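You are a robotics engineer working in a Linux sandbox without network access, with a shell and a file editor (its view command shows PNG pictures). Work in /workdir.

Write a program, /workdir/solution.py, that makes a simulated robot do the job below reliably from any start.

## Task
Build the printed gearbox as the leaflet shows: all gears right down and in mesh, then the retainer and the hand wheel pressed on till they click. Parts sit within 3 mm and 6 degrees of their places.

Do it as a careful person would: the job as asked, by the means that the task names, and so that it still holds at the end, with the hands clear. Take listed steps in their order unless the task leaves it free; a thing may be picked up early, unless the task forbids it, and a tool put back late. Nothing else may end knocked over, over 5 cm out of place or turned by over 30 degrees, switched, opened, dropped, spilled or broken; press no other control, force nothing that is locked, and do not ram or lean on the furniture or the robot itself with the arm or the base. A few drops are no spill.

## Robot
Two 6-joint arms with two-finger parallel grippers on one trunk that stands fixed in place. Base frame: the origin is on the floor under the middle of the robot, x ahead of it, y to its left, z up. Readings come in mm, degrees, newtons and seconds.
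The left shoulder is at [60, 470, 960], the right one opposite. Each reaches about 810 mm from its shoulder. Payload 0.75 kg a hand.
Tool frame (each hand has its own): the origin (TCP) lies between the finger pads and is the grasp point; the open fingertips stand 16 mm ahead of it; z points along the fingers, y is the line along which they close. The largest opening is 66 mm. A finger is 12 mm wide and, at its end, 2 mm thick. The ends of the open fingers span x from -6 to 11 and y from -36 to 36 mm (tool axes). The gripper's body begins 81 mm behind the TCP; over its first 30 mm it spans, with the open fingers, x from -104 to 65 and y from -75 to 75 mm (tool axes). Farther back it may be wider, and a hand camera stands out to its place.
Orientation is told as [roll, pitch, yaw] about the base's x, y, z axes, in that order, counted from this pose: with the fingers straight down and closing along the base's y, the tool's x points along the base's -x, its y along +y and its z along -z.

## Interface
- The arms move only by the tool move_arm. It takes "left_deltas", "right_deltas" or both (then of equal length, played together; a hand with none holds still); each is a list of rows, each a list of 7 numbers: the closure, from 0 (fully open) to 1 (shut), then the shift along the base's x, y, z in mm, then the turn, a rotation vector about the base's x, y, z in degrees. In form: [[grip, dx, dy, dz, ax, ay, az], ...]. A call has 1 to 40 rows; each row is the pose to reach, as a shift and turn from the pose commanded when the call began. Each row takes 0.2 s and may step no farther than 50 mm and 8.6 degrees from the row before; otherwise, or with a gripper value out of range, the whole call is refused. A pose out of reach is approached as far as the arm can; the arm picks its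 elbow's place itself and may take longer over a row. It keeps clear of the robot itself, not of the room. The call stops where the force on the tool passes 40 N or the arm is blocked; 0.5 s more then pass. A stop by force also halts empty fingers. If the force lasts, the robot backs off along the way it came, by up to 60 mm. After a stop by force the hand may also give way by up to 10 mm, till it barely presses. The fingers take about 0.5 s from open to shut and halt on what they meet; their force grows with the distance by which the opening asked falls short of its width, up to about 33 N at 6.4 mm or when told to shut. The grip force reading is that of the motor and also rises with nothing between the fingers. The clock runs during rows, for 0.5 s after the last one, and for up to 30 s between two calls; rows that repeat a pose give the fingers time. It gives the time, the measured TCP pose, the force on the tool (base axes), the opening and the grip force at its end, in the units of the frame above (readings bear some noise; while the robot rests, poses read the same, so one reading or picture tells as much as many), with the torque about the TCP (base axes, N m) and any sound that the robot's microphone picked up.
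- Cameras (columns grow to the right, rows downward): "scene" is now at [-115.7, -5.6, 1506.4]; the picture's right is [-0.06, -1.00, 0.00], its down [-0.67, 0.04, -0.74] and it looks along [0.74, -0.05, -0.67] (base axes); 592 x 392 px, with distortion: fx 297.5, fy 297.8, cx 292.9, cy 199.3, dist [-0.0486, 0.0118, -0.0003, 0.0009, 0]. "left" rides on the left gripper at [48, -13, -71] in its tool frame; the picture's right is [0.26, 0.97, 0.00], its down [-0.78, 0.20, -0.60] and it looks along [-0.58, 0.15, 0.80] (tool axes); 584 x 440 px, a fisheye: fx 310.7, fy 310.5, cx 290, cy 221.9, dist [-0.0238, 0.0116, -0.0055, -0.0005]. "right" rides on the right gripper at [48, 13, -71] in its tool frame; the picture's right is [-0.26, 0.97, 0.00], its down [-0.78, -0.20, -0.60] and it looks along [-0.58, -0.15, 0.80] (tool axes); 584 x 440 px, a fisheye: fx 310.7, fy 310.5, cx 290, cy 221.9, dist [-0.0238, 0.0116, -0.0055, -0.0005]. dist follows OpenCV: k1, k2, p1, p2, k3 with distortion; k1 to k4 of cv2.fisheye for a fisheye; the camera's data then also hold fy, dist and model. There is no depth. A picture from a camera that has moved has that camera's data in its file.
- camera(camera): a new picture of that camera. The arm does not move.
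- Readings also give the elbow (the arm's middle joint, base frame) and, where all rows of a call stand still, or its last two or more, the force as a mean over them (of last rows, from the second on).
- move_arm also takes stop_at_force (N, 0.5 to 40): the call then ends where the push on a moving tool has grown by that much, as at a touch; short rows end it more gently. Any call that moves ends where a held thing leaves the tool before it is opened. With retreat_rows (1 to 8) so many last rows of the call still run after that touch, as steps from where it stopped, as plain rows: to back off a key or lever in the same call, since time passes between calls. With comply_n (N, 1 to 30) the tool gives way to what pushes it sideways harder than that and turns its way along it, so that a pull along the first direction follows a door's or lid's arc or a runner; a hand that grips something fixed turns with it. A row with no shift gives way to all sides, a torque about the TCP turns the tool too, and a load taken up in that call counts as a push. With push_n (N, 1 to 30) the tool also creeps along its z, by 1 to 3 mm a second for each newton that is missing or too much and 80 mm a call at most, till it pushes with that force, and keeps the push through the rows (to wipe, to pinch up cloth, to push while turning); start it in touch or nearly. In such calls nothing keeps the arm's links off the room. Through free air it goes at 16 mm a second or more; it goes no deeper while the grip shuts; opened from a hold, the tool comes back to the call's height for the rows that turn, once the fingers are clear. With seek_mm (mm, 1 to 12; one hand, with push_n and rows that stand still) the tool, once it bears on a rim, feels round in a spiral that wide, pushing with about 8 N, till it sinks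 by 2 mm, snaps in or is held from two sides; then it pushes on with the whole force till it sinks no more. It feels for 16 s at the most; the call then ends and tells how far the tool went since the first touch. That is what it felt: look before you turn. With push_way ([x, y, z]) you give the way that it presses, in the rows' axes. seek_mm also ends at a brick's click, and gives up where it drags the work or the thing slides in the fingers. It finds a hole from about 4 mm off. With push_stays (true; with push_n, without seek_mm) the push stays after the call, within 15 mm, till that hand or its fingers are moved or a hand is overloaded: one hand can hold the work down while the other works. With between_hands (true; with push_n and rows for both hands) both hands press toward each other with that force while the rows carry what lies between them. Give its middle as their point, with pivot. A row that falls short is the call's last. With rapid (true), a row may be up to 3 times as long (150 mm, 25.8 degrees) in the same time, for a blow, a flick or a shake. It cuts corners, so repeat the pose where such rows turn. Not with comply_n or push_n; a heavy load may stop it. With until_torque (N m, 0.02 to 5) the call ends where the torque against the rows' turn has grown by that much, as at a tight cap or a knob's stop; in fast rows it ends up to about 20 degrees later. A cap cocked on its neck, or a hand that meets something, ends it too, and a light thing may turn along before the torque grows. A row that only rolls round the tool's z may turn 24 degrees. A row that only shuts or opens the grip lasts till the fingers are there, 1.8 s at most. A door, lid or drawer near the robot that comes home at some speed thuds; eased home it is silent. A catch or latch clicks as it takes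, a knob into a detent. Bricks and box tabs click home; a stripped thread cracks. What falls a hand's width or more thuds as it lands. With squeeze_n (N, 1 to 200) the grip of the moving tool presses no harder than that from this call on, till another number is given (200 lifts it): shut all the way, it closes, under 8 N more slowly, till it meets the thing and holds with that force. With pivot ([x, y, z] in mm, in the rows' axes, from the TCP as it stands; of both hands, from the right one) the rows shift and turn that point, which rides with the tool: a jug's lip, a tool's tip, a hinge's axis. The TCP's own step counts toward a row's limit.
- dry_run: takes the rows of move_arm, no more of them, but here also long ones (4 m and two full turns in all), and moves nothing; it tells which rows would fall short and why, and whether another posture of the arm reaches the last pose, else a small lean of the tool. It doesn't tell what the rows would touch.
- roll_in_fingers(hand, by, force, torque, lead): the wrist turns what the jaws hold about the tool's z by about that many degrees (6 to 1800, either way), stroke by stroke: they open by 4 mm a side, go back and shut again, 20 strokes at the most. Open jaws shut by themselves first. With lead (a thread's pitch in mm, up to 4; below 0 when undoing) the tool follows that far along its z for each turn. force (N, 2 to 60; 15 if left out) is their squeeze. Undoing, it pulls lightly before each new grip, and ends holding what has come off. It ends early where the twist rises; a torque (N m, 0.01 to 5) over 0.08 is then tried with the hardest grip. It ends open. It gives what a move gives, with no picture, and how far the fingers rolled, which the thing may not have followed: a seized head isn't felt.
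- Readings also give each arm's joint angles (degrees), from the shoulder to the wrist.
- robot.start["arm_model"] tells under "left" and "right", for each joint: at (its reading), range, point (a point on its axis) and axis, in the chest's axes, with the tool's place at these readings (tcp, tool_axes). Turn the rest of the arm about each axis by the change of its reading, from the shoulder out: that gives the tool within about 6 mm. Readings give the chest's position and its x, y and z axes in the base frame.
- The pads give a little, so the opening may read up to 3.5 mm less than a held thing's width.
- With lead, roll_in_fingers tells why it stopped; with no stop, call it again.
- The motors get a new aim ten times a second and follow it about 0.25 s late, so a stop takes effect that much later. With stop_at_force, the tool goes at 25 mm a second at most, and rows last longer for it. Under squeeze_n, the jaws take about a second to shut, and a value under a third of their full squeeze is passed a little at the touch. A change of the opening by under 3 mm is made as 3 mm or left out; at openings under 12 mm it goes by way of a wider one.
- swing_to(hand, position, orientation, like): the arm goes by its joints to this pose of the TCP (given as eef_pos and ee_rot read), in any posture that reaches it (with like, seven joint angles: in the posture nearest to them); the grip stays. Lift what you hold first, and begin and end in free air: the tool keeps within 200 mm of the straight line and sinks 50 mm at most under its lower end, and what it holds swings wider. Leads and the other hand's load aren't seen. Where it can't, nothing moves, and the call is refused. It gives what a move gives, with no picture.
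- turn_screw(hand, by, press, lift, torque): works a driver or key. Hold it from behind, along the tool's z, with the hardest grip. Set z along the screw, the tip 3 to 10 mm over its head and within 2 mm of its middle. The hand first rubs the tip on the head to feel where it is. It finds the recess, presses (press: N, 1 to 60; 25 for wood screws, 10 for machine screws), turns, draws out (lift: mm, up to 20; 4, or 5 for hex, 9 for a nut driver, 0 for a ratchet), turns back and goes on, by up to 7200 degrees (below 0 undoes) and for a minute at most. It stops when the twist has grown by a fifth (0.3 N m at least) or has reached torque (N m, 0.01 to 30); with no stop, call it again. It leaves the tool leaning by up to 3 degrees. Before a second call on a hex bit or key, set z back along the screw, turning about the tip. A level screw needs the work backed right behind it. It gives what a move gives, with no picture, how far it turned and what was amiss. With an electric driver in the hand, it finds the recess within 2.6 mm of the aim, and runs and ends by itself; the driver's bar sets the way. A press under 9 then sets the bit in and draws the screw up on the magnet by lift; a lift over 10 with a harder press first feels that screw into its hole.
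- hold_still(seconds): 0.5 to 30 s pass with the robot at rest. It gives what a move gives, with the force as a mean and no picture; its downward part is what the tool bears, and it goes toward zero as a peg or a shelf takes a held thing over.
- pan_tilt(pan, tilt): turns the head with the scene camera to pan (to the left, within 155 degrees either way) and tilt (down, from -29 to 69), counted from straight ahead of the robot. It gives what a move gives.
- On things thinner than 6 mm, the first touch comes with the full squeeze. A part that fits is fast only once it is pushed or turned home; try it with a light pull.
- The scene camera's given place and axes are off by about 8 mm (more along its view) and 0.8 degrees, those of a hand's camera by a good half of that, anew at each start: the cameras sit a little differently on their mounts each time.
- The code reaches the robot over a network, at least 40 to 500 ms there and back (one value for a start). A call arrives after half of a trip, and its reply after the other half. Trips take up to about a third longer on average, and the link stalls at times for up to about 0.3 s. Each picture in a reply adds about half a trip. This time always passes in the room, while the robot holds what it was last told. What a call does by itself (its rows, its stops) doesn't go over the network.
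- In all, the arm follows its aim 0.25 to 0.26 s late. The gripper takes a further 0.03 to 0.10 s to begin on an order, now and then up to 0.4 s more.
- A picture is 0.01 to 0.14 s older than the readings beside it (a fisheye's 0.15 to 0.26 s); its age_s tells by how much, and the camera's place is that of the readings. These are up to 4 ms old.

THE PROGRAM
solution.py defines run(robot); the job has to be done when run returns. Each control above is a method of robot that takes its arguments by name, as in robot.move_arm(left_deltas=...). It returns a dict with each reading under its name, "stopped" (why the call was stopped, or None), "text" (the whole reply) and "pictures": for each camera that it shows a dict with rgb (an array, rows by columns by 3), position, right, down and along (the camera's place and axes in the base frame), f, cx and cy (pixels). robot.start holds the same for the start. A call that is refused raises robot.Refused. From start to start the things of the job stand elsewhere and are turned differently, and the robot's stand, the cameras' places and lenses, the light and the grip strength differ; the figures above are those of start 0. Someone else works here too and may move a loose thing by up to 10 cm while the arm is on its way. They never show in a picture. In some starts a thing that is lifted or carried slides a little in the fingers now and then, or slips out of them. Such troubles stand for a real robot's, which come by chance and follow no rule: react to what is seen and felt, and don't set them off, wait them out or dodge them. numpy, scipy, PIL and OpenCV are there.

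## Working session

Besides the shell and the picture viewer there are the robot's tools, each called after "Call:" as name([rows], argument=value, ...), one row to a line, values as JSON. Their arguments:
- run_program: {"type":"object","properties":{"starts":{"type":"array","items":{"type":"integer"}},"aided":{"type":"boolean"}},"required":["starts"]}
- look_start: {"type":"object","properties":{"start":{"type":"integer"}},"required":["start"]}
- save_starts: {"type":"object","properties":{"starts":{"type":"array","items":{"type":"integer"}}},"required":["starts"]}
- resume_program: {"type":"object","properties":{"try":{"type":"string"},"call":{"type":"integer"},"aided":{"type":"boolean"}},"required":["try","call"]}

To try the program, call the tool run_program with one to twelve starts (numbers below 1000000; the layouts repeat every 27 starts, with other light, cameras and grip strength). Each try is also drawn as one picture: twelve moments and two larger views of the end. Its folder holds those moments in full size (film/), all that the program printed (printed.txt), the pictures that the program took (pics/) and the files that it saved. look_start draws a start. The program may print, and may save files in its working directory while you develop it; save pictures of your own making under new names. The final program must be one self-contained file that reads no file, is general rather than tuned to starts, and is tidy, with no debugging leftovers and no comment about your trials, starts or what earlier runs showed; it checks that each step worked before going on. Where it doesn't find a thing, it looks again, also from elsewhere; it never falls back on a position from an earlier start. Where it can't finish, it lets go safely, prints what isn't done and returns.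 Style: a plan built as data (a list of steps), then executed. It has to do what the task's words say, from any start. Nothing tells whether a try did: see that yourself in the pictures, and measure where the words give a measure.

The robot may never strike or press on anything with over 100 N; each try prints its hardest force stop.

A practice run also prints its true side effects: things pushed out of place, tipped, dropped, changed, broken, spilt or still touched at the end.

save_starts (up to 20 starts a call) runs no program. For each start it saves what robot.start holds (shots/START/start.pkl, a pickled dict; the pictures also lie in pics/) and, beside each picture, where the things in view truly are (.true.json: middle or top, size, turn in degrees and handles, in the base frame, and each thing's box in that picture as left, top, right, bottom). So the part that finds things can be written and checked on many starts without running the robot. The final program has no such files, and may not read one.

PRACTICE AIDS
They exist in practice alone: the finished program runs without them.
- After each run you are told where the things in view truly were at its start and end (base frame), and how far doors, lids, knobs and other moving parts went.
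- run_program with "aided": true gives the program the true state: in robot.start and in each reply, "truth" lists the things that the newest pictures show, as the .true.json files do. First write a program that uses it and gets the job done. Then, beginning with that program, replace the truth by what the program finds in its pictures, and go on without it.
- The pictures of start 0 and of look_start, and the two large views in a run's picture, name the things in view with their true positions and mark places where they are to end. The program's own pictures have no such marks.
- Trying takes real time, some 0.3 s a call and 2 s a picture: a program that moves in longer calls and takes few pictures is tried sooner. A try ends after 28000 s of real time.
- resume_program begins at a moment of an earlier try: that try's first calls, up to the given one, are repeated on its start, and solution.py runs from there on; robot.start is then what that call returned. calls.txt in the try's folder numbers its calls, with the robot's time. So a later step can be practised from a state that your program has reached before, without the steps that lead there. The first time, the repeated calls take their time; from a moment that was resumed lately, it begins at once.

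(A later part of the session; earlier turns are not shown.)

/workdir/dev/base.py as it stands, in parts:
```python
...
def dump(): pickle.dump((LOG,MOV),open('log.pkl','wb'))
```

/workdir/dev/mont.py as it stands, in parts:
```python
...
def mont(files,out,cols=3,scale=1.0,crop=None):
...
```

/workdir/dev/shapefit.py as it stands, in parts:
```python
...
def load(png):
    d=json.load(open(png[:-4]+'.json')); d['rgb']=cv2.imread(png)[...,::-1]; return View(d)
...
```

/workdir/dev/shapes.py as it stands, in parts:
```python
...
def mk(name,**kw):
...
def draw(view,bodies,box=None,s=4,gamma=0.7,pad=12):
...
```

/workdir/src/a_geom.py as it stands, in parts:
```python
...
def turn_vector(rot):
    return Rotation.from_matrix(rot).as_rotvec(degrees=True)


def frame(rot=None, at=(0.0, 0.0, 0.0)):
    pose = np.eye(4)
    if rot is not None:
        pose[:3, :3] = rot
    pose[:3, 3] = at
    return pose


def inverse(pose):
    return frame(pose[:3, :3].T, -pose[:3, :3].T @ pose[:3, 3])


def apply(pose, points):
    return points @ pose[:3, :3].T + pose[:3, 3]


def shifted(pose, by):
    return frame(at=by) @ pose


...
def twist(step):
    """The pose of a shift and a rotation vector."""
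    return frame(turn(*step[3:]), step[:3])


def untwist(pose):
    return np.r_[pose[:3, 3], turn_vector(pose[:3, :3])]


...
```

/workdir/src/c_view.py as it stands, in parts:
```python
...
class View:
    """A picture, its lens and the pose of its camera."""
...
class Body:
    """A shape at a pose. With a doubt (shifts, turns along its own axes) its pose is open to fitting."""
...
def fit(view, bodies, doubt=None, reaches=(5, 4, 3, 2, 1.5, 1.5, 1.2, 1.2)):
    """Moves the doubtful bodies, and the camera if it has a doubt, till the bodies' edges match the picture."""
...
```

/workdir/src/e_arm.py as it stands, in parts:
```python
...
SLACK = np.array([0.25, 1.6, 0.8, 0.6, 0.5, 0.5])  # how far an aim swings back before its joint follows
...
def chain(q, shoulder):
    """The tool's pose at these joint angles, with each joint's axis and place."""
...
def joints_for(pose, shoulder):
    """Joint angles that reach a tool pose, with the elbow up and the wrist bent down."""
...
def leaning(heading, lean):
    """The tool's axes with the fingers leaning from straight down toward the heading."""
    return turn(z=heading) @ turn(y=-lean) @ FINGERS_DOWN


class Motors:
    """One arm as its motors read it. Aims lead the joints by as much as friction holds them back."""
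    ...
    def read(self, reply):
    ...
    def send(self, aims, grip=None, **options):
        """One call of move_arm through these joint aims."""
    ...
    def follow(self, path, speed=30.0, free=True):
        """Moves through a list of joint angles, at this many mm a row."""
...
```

```bash
cd /workdir; cat dev/base.py dev/t3.py; python -c "
import pickle
L=pickle.load(open('runs/007_start3/log.pkl','rb'))
print(len(L)); print(L[1][2].keys()); print({k:v for k,v in L[1][2].items() if k!='rgb'}); print({k:v for k,v in L[1][5].items() if k not in('pictures',)})
"
```

```text
import numpy as np, pickle, time
from scipy.spatial.transform import Rotation as Rot
R0=np.diag([-1.,1,-1])
def rpy2R(r): return Rot.from_euler('xyz',r,degrees=True).as_matrix()@R0
def R2rpy(R): return Rot.from_matrix(R@R0).as_euler('xyz',degrees=True)
def rv(R): return Rot.from_matrix(R).as_rotvec(degrees=True)
def fromrv(v): return Rot.from_rotvec(v,degrees=True).as_matrix()
def HL(h,l): return rpy2R([0,-l,h])
LOG=[]; MOV=[]
class Arm:
    def __init__(s,robot,side):
        s.r=robot; s.side=side; s.upd(robot.start); s.cp=s.p.copy(); s.cR=s.R.copy(); s.g=0
        s.sh=np.array([60,470 if side=='left' else -470,960.])
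    def upd(s,d):
        s.last=d; s.p=np.array(d[s.side+'_eef_pos'],float); s.R=rpy2R(d[s.side+'_ee_rot']); s.f=np.array(d[s.side+'_wrist_force']); s.o=d[s.side+'_opening']
    def rad(s,p): return np.degrees(np.arctan2(p[1]-s.sh[1],p[0]-s.sh[0]))
    def go(s,p=None,R=None,g=None,step=30,hold=1,tag='',quiet=False,**kw):
        p=s.cp if p is None else np.array(p,float); R=s.cR if R is None else R
        if g is not None: s.g=g
        wd=np.linalg.norm(p-200*R[:,2]-s.sh)
        if wd>600: print('FAR',wd,p); return
        d=p-s.cp; w=rv(R@s.cR.T)
        n=int(max(1,np.ceil(np.linalg.norm(d)/step),np.ceil(np.linalg.norm(w)/7)))
        rows=[[s.g,*(d*k/n),*(w*k/n)] for k in range(1,n+1)]
        rows+=[rows[-1]]*hold
        rows=[[float(x) for x in r] for r in rows]
        o=s.r.move_arm(**{s.side+'_deltas':rows},**kw)
        s.cp=p; s.cR=R; s.upd(o)
        MOV.append((tag,s.side,p,R,{k:v for k,v in o.items() if k!='pictures'}))
        if not quiet: print(s.side,'t',o['t'],'wd %.0f'%wd,'cmd',p.round(1),'err',(s.p-p).round(1),'rerr',rv(s.R@R.T).round(1),'f',s.f,'open',s.o,o[s.side+'_grasp_force'],o['stopped'])
        return o
    def pic(s,name=''):
        o=s.r.camera(camera=s.side)
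        LOG.append((name,s.side,{k:v for k,v in o.items()},s.last))
        return o
def dump(): pickle.dump((LOG,MOV),open('log.pkl','wb'))
from shapefit import *
a='runs/004_start0/pics/'; b='runs/005_start0/pics/'
def init(v,shape,uv,z,yaws):
    c=v.on_level(np.array(uv,float),z+shape.middle[2]); return coarse(v,shape,frame(None,c-shape.middle),yaws,doubt=(10,10,10,4,4,10))
sets={'planet':[(a+'061_right.png',(311,215)),(a+'056_right.png',(295,160)),(a+'054_right.png',(296,120)),(a+'064_right.png',(446,122)),(b+'197_right.png',(86,185)),(a+'076_right.png',(224,243)),(b+'005_right.png',(40,105))],
'sun':[(b+'238_left.png',(320,115)),(b+'240_left.png',(320,140)),(a+'007_left.png',(470,82)),(a+'014_left.png',(444,112)),(a+'011_left.png',(500,95))],
'wheel':[(b+'246_left.png',(342,105)),(a+'007_left.png',(299,98)),(a+'011_left.png',(317,75)),(b+'197_right.png',(496,74)),(b+'238_left.png',(236,170))],
'ring':[(a+'002_left.png',(243,230)),(a+'007_left.png',(316,291)),(a+'014_left.png',(308,318)),(b+'005_right.png',(381,118)),(a+'074_right.png',(510,63)),(b+'253_left.png',(420,60))],
'retainer':[(a+'066_right.png',(288,170)),(a+'064_right.png',(275,108)),(a+'071_right.png',(285,155)),(a+'054_right.png',(340,276)),(a+'056_right.png',(346,335))]}
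res={}; out=[]
for n,L in sets.items():
    s=mk(n); res[n]=[]
    for f,uv in L:
        v=load(f); bd=init(v,s,uv,750,np.arange(0,s.period,s.period/(8 if n=='retainer' else 5))); print(n,round(bd.match,2),bd.pose[:3,3],bd.pose[:3,2]); res[n].append([f,bd.pose])
        if len(res[n])<=4: out.append(draw(v,[bd],None,450))
pickle.dump(res,open('dev/items.pkl','wb'))
mont(out,'v/a.png',4,0.9)
66
dict_keys(['position', 'right', 'down', 'along', 'f', 'cx', 'cy', 'fy', 'dist', 'model', 'age_s', 'rgb'])
{'position': array([ 547.2, -195.5,  964.3]), 'right': array([-0.9733,  0.1857,  0.1349]), 'down': array([0.197 , 0.3737, 0.9064]), 'along': array([ 0.118 ,  0.9087, -0.4003]), 'f': 310.7, 'cx': 290.0, 'cy': 221.9, 'fy': 310.5, 'dist': array([-0.0238,  0.0116, -0.0055, -0.0005]), 'model': 'fisheye', 'age_s': 0.195}
{'stopped': None, 'text': "t: 7.7\nleft_eef_pos: [384.2, 162.3, 983.1]\nleft_ee_rot: [0.6, 0.6, -0.2]\nleft_wrist_force: [0.3, -0.1, -1.1]\nleft_wrist_torque: [-0.03, 0.01, 0.0]\nleft_opening: 66.1\nleft_grasp_force: 0.0\nleft_joint angles: [43.6, 18.8, 0.0, 79.3, -0.1, 82.8, 43.3]\nleft_elbow: [170.9, 364.9, 1224.9]\nright_eef_pos: [557.9, -117.7, 928.2]\nright_ee_rot: [0.3, -30.5, 91.9]\nright_wrist_force: [-6.2, -2.6, -1.5]\nright_wrist_torque: [0.0, -0.06, -0.06]\nright_opening: 66.1\nright_grasp_force: 0.0\nright_joint angles: [26.6, 47.7, 0.0, 45.6, 28.6, 75.2, -70.1]\nright_elbow: [293.8, -353.0, 1117.9]\nright joints allow a turn about the tool's z of: [240.0, -100.0]\nchest position: [-0.2, -0.1, 960.0]\nchest axes: [[1.0, 0.0, 0.0], [0.0, 1.0, 0.0], [0.0, 0.0, 1.0]]\nhead pan, tilt: [-7.3, 43.9]", 't': 7.7, 'left_eef_pos': [384.2, 162.3, 983.1], 'left_ee_rot': [0.6, 0.6, -0.2], 'left_wrist_force': [0.3, -0.1, -1.1], 'left_wrist_torque': [-0.03, 0.01, 0.0],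 'left_opening': 66.1, 'left_grasp_force': 0.0, 'left_joint angles': [43.6, 18.8, 0.0, 79.3, -0.1, 82.8, 43.3], 'left_elbow': [170.9, 364.9, 1224.9], 'right_eef_pos': [557.9, -117.7, 928.2], 'right_ee_rot': [0.3, -30.5, 91.9], 'right_wrist_force': [-6.2, -2.6, -1.5], 'right_wrist_torque': [0.0, -0.06, -0.06], 'right_opening': 66.1, 'right_grasp_force': 0.0, 'right_joint angles': [26.6, 47.7, 0.0, 45.6, 28.6, 75.2, -70.1], 'right_elbow': [293.8, -353.0, 1117.9], "right joints allow a turn about the tool's z of": [240.0, -100.0], 'chest position': [-0.2, -0.1, 960.0], 'chest axes': [[1.0, 0.0, 0.0], [0.0, 1.0, 0.0], [0.0, 0.0, 1.0]], 'head pan, tilt': [-7.3, 43.9], 'truth': [{'name': 'sun gear', 'centre': [437.0, 183.0, 779.0], 'size': [34.0, 34.0, 58.0], 'yaw': 179.0, 'tilt': 0, 'foot_top_z': [750.0, 808.0]}, {'name': 'planet gear', 'centre': [405.0, -97.0, 752.0], 'size': [34.0, 34.0, 24.0], 'yaw': 91.0, 'tilt': 0, 'foot_top_z': [740.0, 764.0]}, {'name': 'planet gear', 'centre': [472.0, -205.0, 762.0], 'size': [34.0, 34.0, 24.0], 'yaw': -73.0, 'tilt': 0, 'foot_top_z': [750.0, 774.0]}, {'name': 'planet gear', 'centre': [628.0, -115.0, 762.0], 'size': [34.0, 34.0, 24.0], 'yaw': -56.0, 'tilt': 0, 'foot_top_z': [750.0, 774.0]}, {'name': 'ring gear', 'centre': [606.0, 140.0, 757.0], 'size': [108.0, 108.0, 14.0], 'yaw': -78.0, 'tilt': 0, 'foot_top_z': [750.0, 764.0]}, {'name': 'three-armed retainer', 'centre': [600.0, -206.0, 763.0], 'size': [100.0, 86.0, 26.0], 'yaw': -70.0, 'tilt': 0, 'foot_top_z': [750.0, 775.0]}, {'name': 'hand wheel', 'centre': [503.0, 115.0, 759.0], 'size': [34.0, 34.0, 19.0], 'yaw': 8.0, 'tilt': 0, 'foot_top_z': [750.0, 769.0]}, {'name': 'gearbox base', 'centre': [555.0, -10.0, 771.0], 'size': [122.0, 122.0, 42.0], 'yaw': -90.0, 'tilt': 0, 'foot_top_z':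 [750.0, 792.0]}, {'name': 'gearbox kit board', 'centre': [550.0, -10.0, 745.0], 'size': [540.0, 250.0, 10.0], 'yaw': -90.0, 'tilt': 0, 'foot_top_z': [740.0, 750.0]}, {'name': 'gearbox leaflet', 'centre': [814.0, -5.0, 873.0], 'size': [420.0, 193.0, 265.0], 'yaw': -92.0, 'tilt': 0, 'foot_top_z': [740.0, 1005.0]}, {'name': 'folded teal t-shirt', 'centre': [522.0, -450.0, 792.0], 'size': [215.0, 244.0, 21.0], 'yaw': -90.0, 'tilt': 0, 'foot_top_z': [781.0, 802.0]}, {'name': 'folded teal t-shirt', 'centre': [533.0, -451.0, 771.0], 'size': [215.0, 244.0, 21.0], 'yaw': -89.0, 'tilt': 0, 'foot_top_z': [759.0, 783.0]}, {'name': 'folded teal t-shirt', 'centre': [525.0, -447.0, 750.0], 'size': [215.0, 244.0, 21.0], 'yaw': -91.0, 'tilt': 0, 'foot_top_z': [738.0, 762.0]}, {'name': 'teal t-shirt', 'centre': [565.0, 474.0, 779.0], 'corners': [[497.0, 365.0, 748.0], [665.0, 446.0, 750.0], [632.0, 568.0, 754.0], [480.0, 512.0, 754.0]], 'top_z': 872.0, 'own_corners': [[560.0, 393.0, 746.0], [542.0, 469.0, 745.0], [663.0, 490.0, 745.0], [492.0, 413.0, 747.0]], 'lies_open': 0.17, 'neck': [618.0, 564.0, 745.0]}, {'name': 'washing tub', 'centre': [575.0, 465.0, 770.0], 'size': [288.0, 218.0, 60.0], 'yaw': 0.0, 'tilt': 0, 'foot_top_z': [740.0, 800.0]}]}
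```

```bash
cd /workdir; cat > dev/t4.py <<'E'
from shapefit import *
L=pickle.load(open('runs/007_start3/log.pkl','rb'))
for i,l in enumerate(L): print(i,l[0],l[1][0],end=' | ')
mont([np.ascontiguousarray(L[i][2]['rgb'][...,::-1]) for i in (1,4,13,26,30,34)],'v/a.png',3,1.0)
E
python dev/t4.py
```

```text
0 home r | 1 base r | 2 base r | 3 base r | 4 base r | 5 base r | 6 base r | 7 base r | 8 base r | 9 base r | 10 base r | 11 base r | 12 base r | 13 step r | 14 step r | 15 step r | 16 step r | 17 step r | 18 step r | 19 step r | 20 step r | 21 step r | 22 step r | 23 step r | 24 step r | 25 step r | 26 planet r | 27 planet r | 28 planet r | 29 planet r | 30 shut r | 31 home l | 32 base l | 33 base l | 34 base l | 35 base l | 36 base l | 37 base l | 38 base l | 39 base l | 40 base l | 41 base l | 42 base l | 43 base l | 44 step l | 45 step l | 46 step l | 47 step l | 48 step l | 49 step l | 50 step l | 51 step l | 52 step l | 53 step l | 54 step l | 55 step l | 56 step l | 57 sun l | 58 sun l | 59 sun l | 60 sun l | 61 wheel l | 62 wheel l | 63 wheel l | 64 wheel l | 65 shut l | 
```

View /workdir/v/a.png

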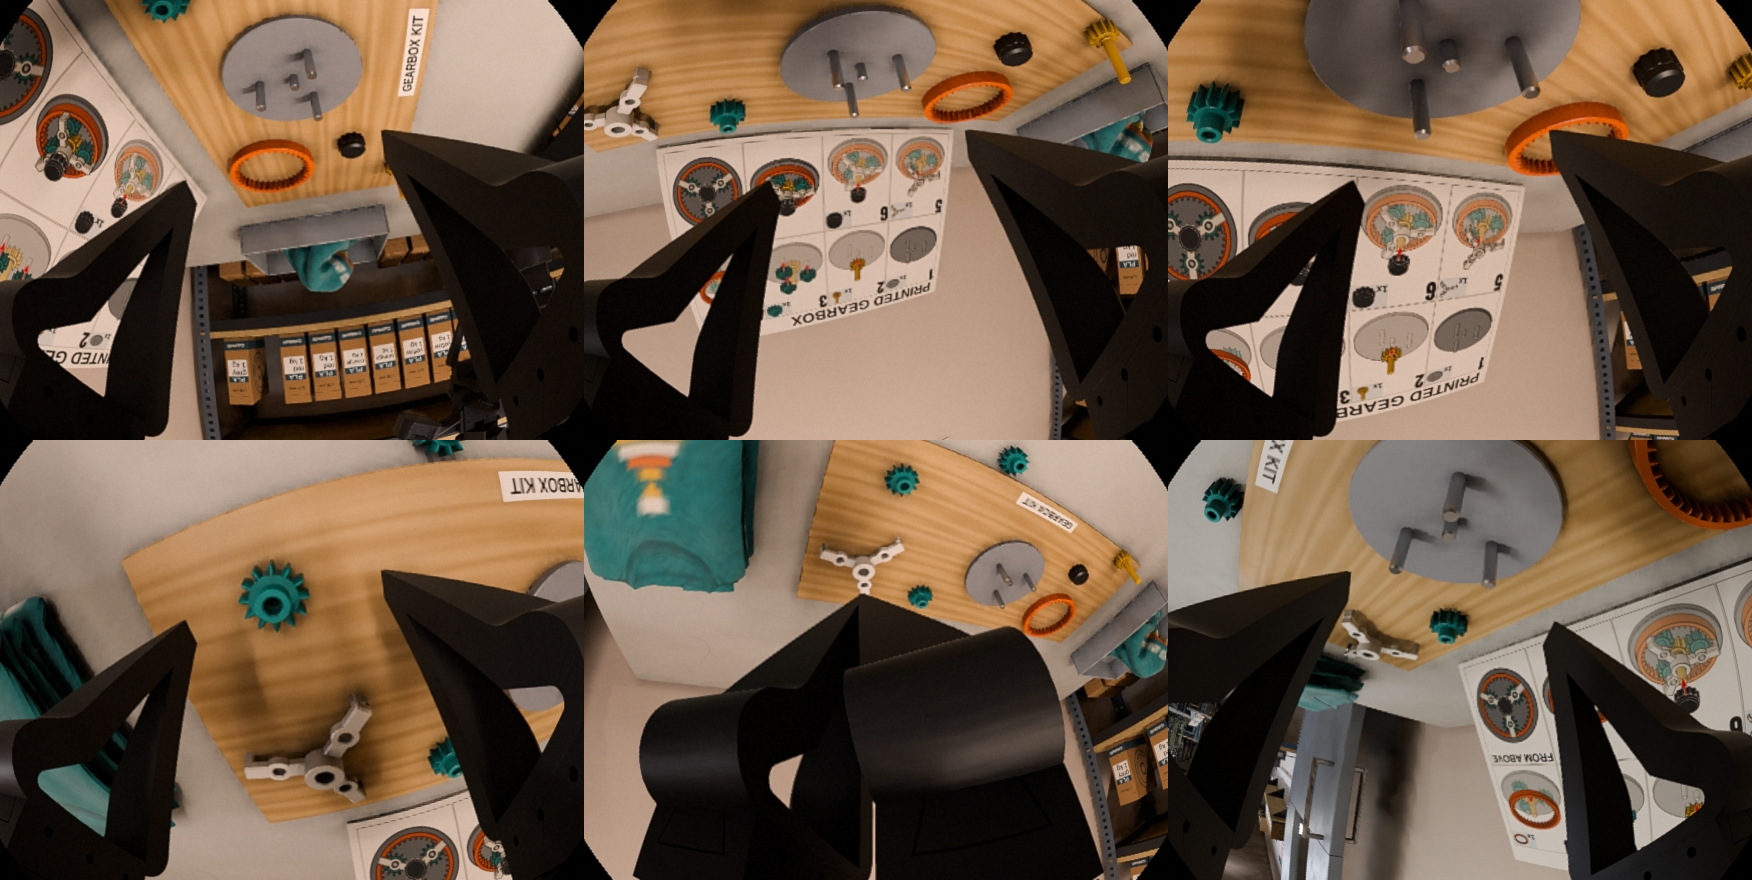

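```bash
cd /workdir; cat src/a_geom.py src/b_shape.py src/c_view.py src/e_arm.py > dev/lib.py; cat > dev/t5.py <<'E'
from shapefit import *
S={n:mk(n) for n in ('base','planet','sun','ring','wheel','retainer')}
NAME={'sun gear':'sun','planet gear':'planet','ring gear':'ring','three-armed retainer':'retainer','hand wheel':'wheel','gearbox base':'base'}
out={}
for run in ('007_start3','007_start20'):
    L=pickle.load(open(f'runs/{run}/log.pkl','rb'))
    T=[t for l in L for t in l[5].get('truth',[]) if t['name']=='gearbox base'][0]
    B=frame(None,[T['centre'][0],T['centre'][1],750.])
    ims=[]; prev={}
    for i,(tag,side,pic,q,aim,rep,sh) in enumerate(L):
        if tag not in('base','step'): continue
        v=View(pic); read=v.pose.copy()
        best=None
        starts=[np.eye(4)]+[twist(np.r_[np.random.randn(3)*3,np.random.randn(3)*2]) for _ in range(6)]
        if side in prev: starts.insert(0,prev[side])
        for s0 in starts:
            v.pose=read@s0; b=Body(S['base'],B)
            fit(v,[b],(15,15,15,5,5,5),(20,16,12,10,8,6,4,3,2,1.5,1.2,1.2))
            if best is None or b.match>best[0]+0.01: best=(b.match,v.pose.copy())
        v.pose=best[1]; d=inverse(read)@v.pose; prev[side]=d
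        # apparent base error when using the read pose
        app=read@inverse(v.pose)@B
        print(run[-2:],i,tag,side[0],'m%.2f'%best[0],'cam',untwist(d),'base app',app[:3,3]-B[:3,3],turn_vector(app[:3,:3]))
        out[run,i]=(best[0],read,v.pose.copy(),q,side,sh,tag,aim)
        if len(ims)<8 and tag=='base': ims.append(draw(v,[Body(S['base'],B)],None,400))
    mont(ims,f'v/{run}.png',4)
pickle.dump(out,open('dev/cams.pkl','wb'))
E
cd dev; python - <<'E'
import os; os.chdir('/workdir'); import sys; sys.path.insert(0,'dev'); exec(open('dev/t5.py').read())
E
```

```text
t3 1 base r m0.72 cam [-0.26  1.45 -0.31 -1.72  0.46 -2.51] base app [-5.97 -5.89 -6.26] [-1.46  2.43 -1.19]
t3 2 base r m0.66 cam [-0.41  4.08 -1.54  2.03  2.49 -1.16] base app [  0.62 -12.26   2.61] [-0.38 -1.57 -3.01]
t3 3 base r m0.69 cam [-0.75  2.35  0.19 -1.46  2.41 -0.84] base app [ -2.16 -12.21  -5.99] [-1.63  0.87 -2.29]
t3 4 base r m0.67 cam [ 2.2   1.34 -5.03  1.15  1.91 -0.66] base app [ 9.84 -5.36  0.73] [ 0.73 -0.52 -2.14]
t3 5 base r m0.70 cam [-0.68  1.5  -0.13 -1.66  0.54 -1.66] base app [-5.63 -2.54 -6.75] [-0.41  2.23 -0.81]
t3 6 base r m0.68 cam [ 1.03  0.64 -1.84 -0.31  2.65 -0.48] base app [  1.53 -10.54  -3.59] [-0.74  0.54 -2.55]
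t3 7 base r m0.67 cam [-1.52 -1.02 -1.63  0.94  2.61 -0.98] base app [ 2.46 -6.5   1.71] [-0.25 -0.47 -2.89]
t3 8 base r m0.68 cam [-0.41  2.61 -2.49 -1.26 -0.14 -2.89] base app [-7.6  -1.06 -6.23] [-1.38  2.84  0.02]
t3 9 base r m0.72 cam [ 0.95  1.25 -0.39 -1.47  2.26 -0.91] base app [ -1.83 -10.22  -6.3 ] [-1.08  1.39 -2.23]
t3 10 base r m0.74 cam [-1.3   2.48 -0.92 -1.79  0.37 -1.99] base app [-7.04 -1.94 -6.46] [-0.74  2.49 -0.72]
t3 11 base r m0.68 cam [ 0.43  0.56 -4.17  0.77  2.59 -0.54] base app [ 5.74 -8.6  -0.62] [-0.11 -0.34 -2.73]
t3 12 base r m0.69 cam [-0.76  1.79 -0.02 -1.54  2.22 -0.82] base app [-2.69 -6.62 -4.37] [-1.36  1.2  -2.16]
t3 13 step r m0.70 cam [ 0.16  2.03 -0.92 -1.35  1.58 -0.98] base app [-1.42 -2.45 -4.8 ] [-0.39  1.66 -1.55]
t3 14 step r m0.72 cam [ 0.05  2.4  -0.66 -1.39  1.57 -0.84] base app [-1.85 -2.87 -5.23] [-0.53  1.6  -1.5 ]
t3 15 step r m0.71 cam [ 0.33  2.19 -0.92 -1.45  1.35 -0.76] base app [-1.46 -2.7  -5.26] [-0.57  1.6  -1.27]
t3 16 step r m0.71 cam [-0.25  1.47 -0.82 -1.26  1.16 -0.97] base app [-1.78 -1.45 -3.95] [-0.25  1.56 -1.18]
t3 17 step r m0.71 cam [ 0.25  2.12 -0.84 -1.35  1.51 -0.85] base app [-1.36 -2.77 -4.98] [-0.49  1.57 -1.46]
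t3 18 step r m0.72 cam [ 0.08  2.4  -0.61 -1.46  1.63 -0.99] base app [-2.09 -2.89 -5.32] [-0.48  1.74 -1.58]
t3 19 step r m0.71 cam [-0.74  2.45 -0.69 -1.42  1.45 -1.01] base app [-2.39 -1.7  -5.09] [-0.38  1.71 -1.43]
t3 20 step r m0.72 cam [ 0.25  2.37 -0.73 -1.34  1.81 -0.87] base app [-1.18 -3.17 -5.08] [-0.54  1.57 -1.76]
t3 21 step r m0.72 cam [-0.56  1.08 -0.68 -1.64  1.45 -1.14] base app [-2.48 -1.94 -4.26] [-0.41  1.97 -1.43]
t3 22 step r m0.71 cam [ 0.63  4.25  0.16 -1.68  1.63 -0.96] base app [-3.12 -3.99 -7.23] [-0.63  1.89 -1.56]
t3 23 step r m0.70 cam [-0.81  1.38 -0.74 -1.4   1.51 -0.85] base app [-1.98 -1.86 -4.04] [-0.5   1.61 -1.44]
t3 24 step r m0.71 cam [ 0.32  1.89 -0.95 -1.25  1.69 -1.36] base app [-1.27 -2.27 -4.49] [-0.1   1.76 -1.77]
t3 25 step r m0.71 cam [-0.04  2.09 -0.85 -1.38  1.57 -0.93] base app [-1.61 -2.5  -4.9 ] [-0.46  1.64 -1.53]
t3 32 base l m0.66 cam [ 2.35 -1.71  4.71 -0.48  0.26  0.65] base app [-4.67 -5.12  1.61] [-0.76  0.34 -0.19]
t3 33 base l m0.72 cam [ 4.08 -4.41  2.74 -0.43  0.37 -0.19] base app [-4.68  2.15  4.39] [ 0.36 -0.06 -0.47]
t3 34 base l m0.72 cam [ 1.94 -0.15  3.55 -0.7   0.26  0.73] base app [-5.99  1.67  0.64] [ 0.09  1.05 -0.04]
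t3 35 base l m0.67 cam [ 2.57  0.63  2.84 -0.28  0.56  0.46] base app [-6.82 -0.26 -0.11] [-0.15  0.56 -0.51]
t3 36 base l m0.67 cam [ 4.28 -3.02  4.62 -0.3   0.53 -0.13] base app [-7.07  0.28  4.63] [ 0.15  0.27 -0.54]
t3 37 base l m0.67 cam [ 3.78 -0.66  4.41 -0.35  0.43  0.36] base app [-7.95  0.52  2.43] [-0.02  0.62 -0.23]
t3 38 base l m0.69 cam [ 1.2  -2.73  4.91 -1.05  0.36  0.71] base app [-7.3  -3.05  2.01] [-0.67  1.14 -0.08]
t3 39 base l m0.70 cam [ 3.03 -4.85  2.44 -0.4   0.45 -0.08] base app [-3.97  2.34  4.52] [ 0.3  -0.01 -0.53]
t3 40 base l m0.65 cam [ 2.73 -1.2   4.19 -0.89  0.02  0.34] base app [-4.69 -4.36  0.47] [-0.52  0.79 -0.03]
t3 41 base l m0.66 cam [ 3.28 -1.22  5.21 -0.55  0.48  0.32] base app [-7.46 -2.16  2.93] [-0.22  0.71 -0.28]
t3 42 base l m0.65 cam [ 3.07 -2.32  4.76 -0.42  0.57  0.65] base app [-5.82 -3.49  3.92] [-0.65  0.65 -0.27]
t3 43 base l m0.68 cam [ 3.51 -1.79  4.24 -0.55  0.39 -0.09] base app [-6.9   2.01  2.53] [ 0.39  0.37 -0.43]
t3 44 step l m0.71 cam [ 3.94 -2.    4.01 -0.53  0.35  0.66] base app [-6.29 -2.05  3.08] [-0.35  0.82 -0.22]
t3 45 step l m0.72 cam [ 2.94 -2.03  3.9  -0.42  0.3   0.56] base app [-5.51 -1.19  3.04] [-0.31  0.66 -0.2 ]
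t3 46 step l m0.71 cam [ 2.82 -0.13  3.87 -0.37  0.27  0.34] base app [-5.7  -0.81  1.15] [-0.16  0.5  -0.23]
t3 47 step l m0.71 cam [ 4.44 -1.76  4.29 -0.44  0.42  0.55] base app [-6.81 -2.35  3.11] [-0.33  0.69 -0.32]
t3 48 step l m0.71 cam [ 3.37 -1.53  4.11 -0.4   0.33  0.32] base app [-5.79 -1.25  2.63] [-0.15  0.51 -0.28]
t3 49 step l m0.71 cam [ 3.96 -2.73  3.84 -0.33  0.42  0.56] base app [-5.75 -2.34  3.96] [-0.4   0.6  -0.29]
t3 50 step l m0.71 cam [ 3.57 -0.62  4.46 -0.45  0.28  0.56] base app [-6.69 -1.3   1.88] [-0.29  0.69 -0.18]
t3 51 step l m0.71 cam [ 3.53 -0.86  3.8  -0.5   0.4   0.31] base app [-6.17 -1.54  1.83] [-0.11  0.6  -0.37]
t3 52 step l m0.70 cam [ 2.96 -1.83  4.02 -0.45  0.24  0.68] base app [-5.65 -1.11  2.83] [-0.37  0.76 -0.11]
t3 53 step l m0.71 cam [ 3.23 -1.09  3.52 -0.56  0.31  0.38] base app [-5.74 -1.36  1.77] [-0.11  0.69 -0.28]
t3 54 step l m0.70 cam [ 3.68 -2.67  4.2  -0.41  0.26  0.54] base app [-5.8  -1.56  3.78] [-0.29  0.65 -0.15]
t3 55 step l m0.72 cam [ 3.04 -1.17  3.55 -0.48  0.31  0.62] base app [-5.69 -1.44  2.01] [-0.33  0.75 -0.2 ]
t3 56 step l m0.72 cam [ 3.5  -2.05  4.13 -0.5   0.35  0.52] base app [-6.09 -1.51  3.08] [-0.26  0.71 -0.27]
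20 1 base r m0.72 cam [-3.51  1.75 -2.34  1.12 -1.11  3.69] base app [1.04 5.64 1.19] [ 0.71 -3.19  2.33]
20 2 base r m0.62 cam [-0.53  4.93  3.7   0.63 -3.7   1.86] base app [ 3.96 14.89  1.24] [-1.17 -0.8   3.94]
20 3 base r m0.67 cam [-4.44  2.54 -0.81  1.89 -2.29  3.04] base app [ 1.01 12.12  3.05] [ 0.25 -2.29  3.56]
20 4 base r m0.68 cam [-4.43  3.03  5.28 -0.26 -3.72  2.11] base app [-10.09  11.22  -1.08] [-1.6  -0.98  3.86]
20 5 base r m0.70 cam [-2.33  1.74 -0.84  1.61 -1.68  3.49] base app [1.41 5.83 4.32] [-0.49 -3.35  2.46]
20 6 base r m0.65 cam [-4.66  2.49  1.23  1.29 -3.15  2.11] base app [-0.01 13.93  3.92] [-0.43 -1.81  3.55]
20 7 base r m0.70 cam [-1.76  3.24  1.36  0.76 -3.37  1.89] base app [ 6.68 13.96  1.72] [-0.   -1.16  3.76]
20 8 base r m0.65 cam [-3.43  1.76 -2.6   1.67 -1.65  3.41] base app [-2.4   8.42  0.83] [ 0.9  -2.16  3.42]
20 9 base r m0.64 cam [-1.84  2.06  1.99  0.64 -3.63  1.97] base app [2.47 9.35 1.58] [-0.8  -0.97  3.99]
20 10 base r m0.69 cam [-3.31  1.18 -3.47  1.04 -1.15  3.64] base app [-1.5   5.91  0.17] [ 0.9  -2.8   2.65]
20 11 base r m0.65 cam [-3.78  2.2  -2.46  0.34 -0.88  3.66] base app [-1.    2.99 -0.95] [ 0.49 -3.55  1.21]
20 12 base r m0.67 cam [-4.02  1.86 -0.74  1.83 -2.5   2.71] base app [ 2.01 10.75  4.12] [-0.16 -2.52  3.25]
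20 13 step r m0.65 cam [-3.42  0.13 -0.65  1.88 -2.75  2.76] base app [0.74 6.65 3.78] [-0.56 -2.98  3.09]
20 14 step r m0.68 cam [-3.69  0.46 -0.5   1.88 -2.72  2.7 ] base app [1.18 6.76 3.78] [-0.54 -3.    3.  ]
20 15 step r m0.67 cam [-3.64  0.37 -0.55  1.9  -2.77  2.78] base app [1.01 6.57 3.6 ] [-0.57 -3.04  3.08]
20 16 step r m0.66 cam [-4.   -0.   -0.92  1.88 -2.72  2.77] base app [1.17 7.09 3.91] [-0.57 -3.01  3.05]
20 17 step r m0.67 cam [-3.77  0.37 -0.34  1.93 -2.67  2.77] base app [1.15 6.51 3.81] [-0.55 -3.06  2.98]
20 18 step r m0.67 cam [-3.76  0.34 -0.76  1.87 -2.7   2.79] base app [1.36 6.98 3.87] [-0.56 -3.01  3.03]
20 19 step r m0.65 cam [-3.6   0.16 -0.5   1.91 -2.68  2.76] base app [1.1  6.46 3.86] [-0.56 -3.04  2.99]
20 20 step r m0.67 cam [-3.93  0.11 -0.72  1.87 -2.64  2.8 ] base app [1.4  6.69 3.92] [-0.62 -3.04  2.95]
20 21 step r m0.69 cam [-3.78  0.23 -0.63  1.92 -2.68  2.75] base app [1.34 6.72 3.89] [-0.55 -3.05  2.98]
20 22 step r m0.68 cam [-3.9   0.24 -0.6   1.81 -3.07  2.91] base app [0.5  7.6  3.95] [-0.59 -3.    3.44]
20 23 step r m0.66 cam [-3.71  0.09 -0.56  1.91 -2.73  2.76] base app [0.86 6.97 4.14] [-0.55 -3.02  3.05]
20 24 step r m0.67 cam [-3.61  0.4  -0.62  1.91 -2.65  2.8 ] base app [1.3  6.46 3.65] [-0.58 -3.06  2.97]
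20 25 step r m0.67 cam [-3.83 -0.02 -0.63  1.87 -2.79  2.74] base app [0.96 7.17 4.23] [-0.56 -2.99  3.09]
20 36 base l m0.68 cam [-3.71  1.82 -0.12 -1.55 -1.28  0.4 ] base app [-3.59  9.22 -7.54] [0.73 1.56 1.12]
20 37 base l m0.70 cam [-2.29  1.09 -0.64 -0.8  -1.66 -0.06] base app [-3.73 10.45 -5.04] [0.87 0.96 1.32]
20 38 base l m0.67 cam [-0.8   2.23  1.95 -1.29  0.83  1.92] base app [-9.36  1.05 -5.73] [-0.12  2.4  -0.53]
20 39 base l m0.68 cam [-2.6   2.15  2.42 -1.92 -0.49  1.12] base app [-4.55  7.34 -6.02] [0.82 2.   0.71]
20 40 base l m0.70 cam [-3.71  1.54 -2.49 -0.79 -1.71 -0.1 ] base app [ 1.48  7.5  -5.05] [0.68 0.94 1.49]
20 41 base l m0.69 cam [-0.    2.93  0.4  -1.13  0.85  1.93] base app [-10.14  -4.02  -5.52] [-0.68  2.12 -0.88]
20 42 base l m0.67 cam [-3.66  1.59 -4.8   0.34 -1.96 -0.33] base app [ 6.05 10.64 -3.06] [ 0.61 -0.05  1.92]
20 43 base l m0.67 cam [-2.97  3.13  2.31 -1.86 -0.35  0.97] base app [-5.87  7.84 -8.6 ] [0.72 1.94 0.5 ]
20 44 base l m0.69 cam [-3.47  0.69  1.22 -1.81 -1.14  0.41] base app [-4.85 10.29 -6.54] [0.97 1.67 1.  ]
20 45 base l m0.70 cam [-2.07  0.64 -1.99 -0.95 -1.65 -0.07] base app [-0.54  6.67 -4.28] [0.78 1.09 1.35]
20 46 base l m0.68 cam [-4.98  2.19 -2.31 -0.35 -1.82 -0.22] base app [ 3.44 12.3  -6.08] [0.74 0.47 1.65]
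20 47 base l m0.69 cam [-0.92  3.04 -4.36  0.51 -1.8  -0.32] base app [ 2.29  9.72 -3.4 ] [ 0.76 -0.04  1.74]
20 48 step l m0.72 cam [-3.15  2.    0.71 -1.81 -0.79  0.76] base app [-2.26  5.27 -5.34] [0.71 1.87 0.67]
20 49 step l m0.72 cam [-3.22  2.33  0.95 -1.84 -0.8   0.8 ] base app [-2.53  5.5  -5.54] [0.7  1.92 0.71]
20 50 step l m0.72 cam [-3.49  2.34  0.87 -1.86 -0.79  0.74] base app [-2.63  5.76 -5.77] [0.74 1.91 0.65]
20 51 step l m0.73 cam [-3.45  2.38  1.02 -1.81 -0.76  0.75] base app [-2.66  5.7  -5.64] [0.69 1.88 0.65]
20 52 step l m0.73 cam [-3.3   2.37  0.88 -1.83 -0.77  0.79] base app [-2.72  5.51 -5.58] [0.69 1.91 0.67]
20 53 step l m0.73 cam [-3.22  2.17  1.04 -1.82 -0.79  0.75] base app [-2.84  5.65 -5.49] [0.71 1.88 0.67]
20 54 step l m0.72 cam [-3.33  2.36  1.08 -1.81 -0.77  0.82] base app [-2.69  5.52 -5.56] [0.66 1.92 0.67]
20 55 step l m0.72 cam [-3.16  2.01  0.89 -1.85 -0.79  0.77] base app [-2.57  5.38 -5.25] [0.71 1.92 0.68]
20 56 step l m0.71 cam [-3.35  2.27  1.34 -1.84 -0.77  0.77] base app [-2.78  5.77 -5.44] [0.71 1.91 0.66]
20 57 step l m0.73 cam [-3.33  2.01  0.73 -1.87 -0.78  0.79] base app [-2.65  5.5  -5.39] [0.71 1.94 0.66]
20 58 step l m0.73 cam [-3.61  2.43  0.96 -1.8  -0.78  0.77] base app [-2.44  5.8  -5.77] [0.68 1.87 0.67]
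20 59 step l m0.73 cam [-3.21  2.17  0.86 -1.84 -0.8   0.75] base app [-2.48  5.42 -5.46] [0.72 1.9  0.68]
20 60 step l m0.71 cam [-3.33  2.11  0.98 -1.88 -0.74  0.76] base app [-2.6   5.59 -5.43] [0.73 1.93 0.63]
```

```bash
cd /workdir; cat > dev/t6.py <<'E'
from shapefit import *
out=pickle.load(open('dev/cams.pkl','rb'))
def grav(q,sh):
    P,ax,pl=chain(q,sh)
    pts=[( (pl[1]+pl[2])/2,0.8,2),((pl[2]+pl[4])/2,0.75,3),(P[:3,3]-110*P[:3,2],0.9,6)]
    t=np.zeros(6)
    for p,m,n in pts: t[:n]+=(np.cross(p-pl,[0,0,-9.81*m])*ax).sum(1)[:n]/1000
    return t
for run,by in (('007_start3',-10),('007_start20',-60)):
  for side in ('right','left'):
    D=[v for k,v in out.items() if k[0]==run and v[4]==side]
    sh=D[0][5]; B=np.array([555,by,770.])
    M0=np.mean([inverse(chain(d[3],sh)[0])@d[1] for d in D],0)
    M0[:3,:3]=Rotation.from_matrix(M0[:3,:3]).as_matrix()
    for model in ('off+mount','+flex','+flex+back','+base'):
        def res(x,show=False):
            r=[]
            for d in D:
                q=d[3]; qq=q+x[:6]+x[12:18]*grav(q,sh)+x[18:24]*np.clip((d[7]-q-x[30:36])/(SLACK/2),-1,1)
                C=twist(x[24:30]*1)@shifted(chain(qq,sh)[0]@M0@twist(x[6:12]),-sh); C=shifted(C,sh)
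                E=C@inverse(d[2]); r.append(np.r_[apply(E,B)-B,turn_vector(E[:3,:3])*3])
            r=np.array(r)
            if show: return r
            pri=np.r_[[2]*6,[4]*3,[.7]*3,[.5 if 'flex' in model or 'base' in model else 1e-4]*6,[.3 if 'back' in model else 1e-4]*6,[3 if 'base' in model else 1e-4]*3,[1 if 'base' in model else 1e-4]*3,[1e-4]*6]
            return np.r_[r.ravel()/0.7,x/pri]
        s=least_squares(res,np.zeros(36)); r=res(s.x,True)
        print(run[-2:],side,model,'rms',r.std(0),'off',s.x[:6],'mount',s.x[6:12],'flex',s.x[12:18],'back',s.x[18:24] if 'back' in model else s.x[24:30] if 'base' in model else '')
print(untwist(M0))
E
python dev/t6.py 2>&1 | cut -c1-330
```

```text
t3 right off+mount rms [0.56 0.86 0.65 0.56 0.63 0.38] off [-0.13 -0.16  0.5   1.18 -1.69 -2.48] mount [ 1.08  1.63 -2.37 -0.14  0.16 -0.29] flex [-0.  0.  0.  0. -0. -0.] back 
t3 right +flex rms [0.43 0.78 0.62 0.54 0.5  0.39] off [-0.14 -0.67  0.02  1.2  -1.79 -2.5 ] mount [ 1.33  2.09 -1.36 -0.3   0.19 -0.29] flex [ 0.    0.04  0.23  0.7  -0.03 -0.  ] back 
t3 right +flex+back rms [0.48 0.71 0.56 0.52 0.53 0.36] off [-0.12 -0.85 -0.    1.14 -1.78 -2.48] mount [ 1.13  2.09 -0.88 -0.36  0.17 -0.29] flex [-0.    0.05  0.26  0.6  -0.06 -0.  ] back [-0.02 -0.04  0.01  0.12  0.05  0.07]
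t3 right +base rms [0.45 0.51 0.63 0.36 0.3  0.36] off [-0.23 -0.66  0.08  1.13 -1.71 -2.65] mount [ 1.6   3.55 -0.31 -0.07  0.13 -0.37] flex [-0.   -0.   -0.05 -0.19  0.02  0.  ] back [-4.48 -1.98 -0.1  -0.51  0.87 -0.06]
t3 left off+mount rms [0.34 0.45 0.93 0.38 0.42 0.31] off [ 0.02  0.38  0.01  0.28 -0.22  0.01] mount [ 2.07  1.75  2.88 -0.62  0.31  0.16] flex [ 0.  0. -0.  0. -0.  0.] back 
t3 left +flex rms [0.33 0.45 0.87 0.41 0.42 0.31] off [ 0.02 -0.12  0.42  0.27 -0.26  0.01] mount [ 2.04  1.63  3.33 -0.64  0.3   0.16] flex [-0.    0.04 -0.07  0.19  0.08 -0.  ] back 
t3 left +flex+back rms [0.34 0.37 0.68 0.32 0.38 0.31] off [ 0.01 -0.34  0.87  0.23 -0.2   0.03] mount [ 1.61  1.2   3.46 -0.67  0.27  0.16] flex [ 0.    0.06 -0.19  0.11  0.14  0.  ] back [-0.07 -0.06  0.03  0.    0.1  -0.05]
t3 left +base rms [0.32 0.45 0.87 0.37 0.41 0.31] off [ 0.11  0.33  0.24  0.29 -0.34  0.12] mount [ 2.3   0.98  3.58 -0.67  0.27  0.14] flex [ 0.    0.04 -0.01  0.43  0.12  0.  ] back [-0.81 -1.1   1.47 -0.28 -0.21  0.03]
20 right off+mount rms [0.68 0.45 0.58 0.25 0.36 0.34] off [-0.31  0.68 -0.73  0.27  1.48  2.89] mount [-3.37  3.66 -1.29  0.47 -0.34  0.3 ] flex [-0. -0. -0. -0.  0.  0.] back 
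20 right +flex rms [0.56 0.44 0.33 0.28 0.41 0.35] off [-0.31  1.01  0.05  0.26  1.54  2.9 ] mount [-3.47  3.1  -1.2   0.47 -0.34  0.31] flex [ 0.   -0.04 -0.24 -0.11  0.28  0.  ] back 
20 right +flex+back rms [0.5  0.42 0.33 0.26 0.38 0.37] off [-0.36  1.13 -0.13  0.27  1.55  2.89] mount [-3.32  3.2  -1.49  0.51 -0.3   0.33] flex [ 0.   -0.05 -0.21 -0.15  0.18  0.  ] back [ 0.04 -0.02 -0.02  0.07  0.04  0.04]
20 right +base rms [0.41 0.28 0.32 0.32 0.31 0.33] off [-0.05 -0.44  0.45  0.25  1.59  3.03] mount [-2.77  2.87 -2.01  0.28 -0.48  0.2 ] flex [-0.   -0.   -0.19 -0.18  0.18 -0.  ] back [ 4.35 -0.96 -1.75 -0.29  0.61 -0.01]
20 left off+mount rms [0.37 0.62 0.6  0.47 0.59 0.26] off [-0.48  0.08  0.21  0.1  -1.9   0.56] mount [ 1.62  3.32 -1.31 -0.25  0.31  0.26] flex [-0.  0. -0.  0. -0. -0.] back 
20 left +flex rms [0.31 0.65 0.59 0.42 0.48 0.3 ] off [-0.47  0.04 -0.15  0.19 -1.84  0.5 ] mount [ 1.26  3.91 -1.12 -0.33  0.25  0.22] flex [-0.    0.    0.12  0.59 -0.23  0.  ] back 
20 left +flex+back rms [0.28 0.55 0.55 0.34 0.43 0.34] off [-0.43  0.21 -0.49  0.18 -1.93  0.45] mount [ 1.42  3.79 -1.36 -0.3   0.23  0.19] flex [ 0.   -0.01  0.19  0.49 -0.01 -0.  ] back [ 0.06  0.03  0.05  0.07  0.07 -0.03]
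20 left +base rms [0.26 0.43 0.5  0.29 0.24 0.28] off [-0.18 -0.22  0.08  0.28 -1.92  0.75] mount [ 0.44  4.54  1.53 -0.08  0.31  0.33] flex [-0.    0.   -0.07  0.23 -0.12  0.  ] back [-4.96  1.7  -0.54  0.18  0.55 -0.05]
[ 48.68 -13.35 -70.21 -31.23 -23.94  72.51]
```

```bash
cd /workdir; cat > dev/x2.py <<'E'
import pickle
LOG=[]
def run(robot):
    np.set_printoptions(suppress=True,linewidth=200,precision=2)
    m=Motors(robot,'right')
    def log(tag): LOG.append((tag,m.aim.copy(),m.q.copy(),{k:v for k,v in m.reply.items() if k.startswith('right') or k in('t','stopped','text')}))
    B=np.array([t['centre'] for t in robot.start['truth'] if t['name']=='gearbox base'][0])
    q=joints_for(frame(leaning(50,42),B+[0,0,90]),m.shoulder); print(q)
    m.follow([q]); m.follow([q]); log('start')
    a0=m.aim.copy(); amp=SLACK*1.0+0.2
    # all joints together, staircase
    for u in np.r_[np.linspace(0,1,6),np.linspace(1,-1,21),np.linspace(-1,1,21),np.linspace(1,0,6)]:
        m.send([a0+u*amp]); log('stair')
    # larger jumps
    rng=np.random.default_rng(1)
    for k in range(40):
        m.send([a0+rng.uniform(-1,1,6)*amp]); log('jump')
        if k%8==0: m.send([m.aim]*3); log('rest')
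    # slow ramps
    for k in range(16):
        b=a0+rng.uniform(-1,1,6)*amp; a=m.aim
        m.send([a+(b-a)*u for u in np.linspace(0.2,1,5)]); log('ramp')
    # press on the board
    X=B+[-40,-60,0]; X[2]=750
    X=np.array([B[0]-85,B[1]-40,750])
    R=leaning(50,35); P=frame(R,X-16*R[:,2]+[0,0,25])
    m.send([m.aim]*3,1); m.follow([joints_for(shifted(P,[0,0,60]),m.shoulder)]); m.follow([joints_for(P,m.shoulder)]); log('over')
    for k in range(14):
        m.send([joints_for(shifted(chain(m.aim,m.shoulder)[0],[0,0,-5]),m.shoulder)]); log('down')
        print('down',chain(m.q,m.shoulder)[0][:3,3],m.force,m.reply['stopped'])
        if m.force[2]>25 or m.reply['stopped']: break
    m.follow([joints_for(P,m.shoulder)]);m.follow([joints_for(P,m.shoulder)]); log('over')
    m.follow([joints_for(shifted(P,[0,0,-15]),m.shoulder)]); log('over')
    for f in (5,15,28):
        m.send([m.aim]*10,push_n=f,push_way=[0,0,-1]); log('push'); print('push',f,m.reply['t'],chain(m.q,m.shoulder)[0][:3,3],m.force,m.reply['stopped'],m.reply['text'][-300:])
        m.send([m.aim]*2); log('after'); print('after',chain(m.q,m.shoulder)[0][:3,3],m.force)
    for k in range(6):
        m.send([joints_for(shifted(chain(m.aim,m.shoulder)[0],[0,0,15]),m.shoulder)]); log('up'); print('up',chain(m.q,m.shoulder)[0][:3,3],m.force,m.aim-m.q)
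    pickle.dump((LOG,m.shoulder),open('log.pkl','wb'))
E
cat src/a_geom.py src/e_arm.py dev/x2.py > solution.py
```

```text
(no output)
```

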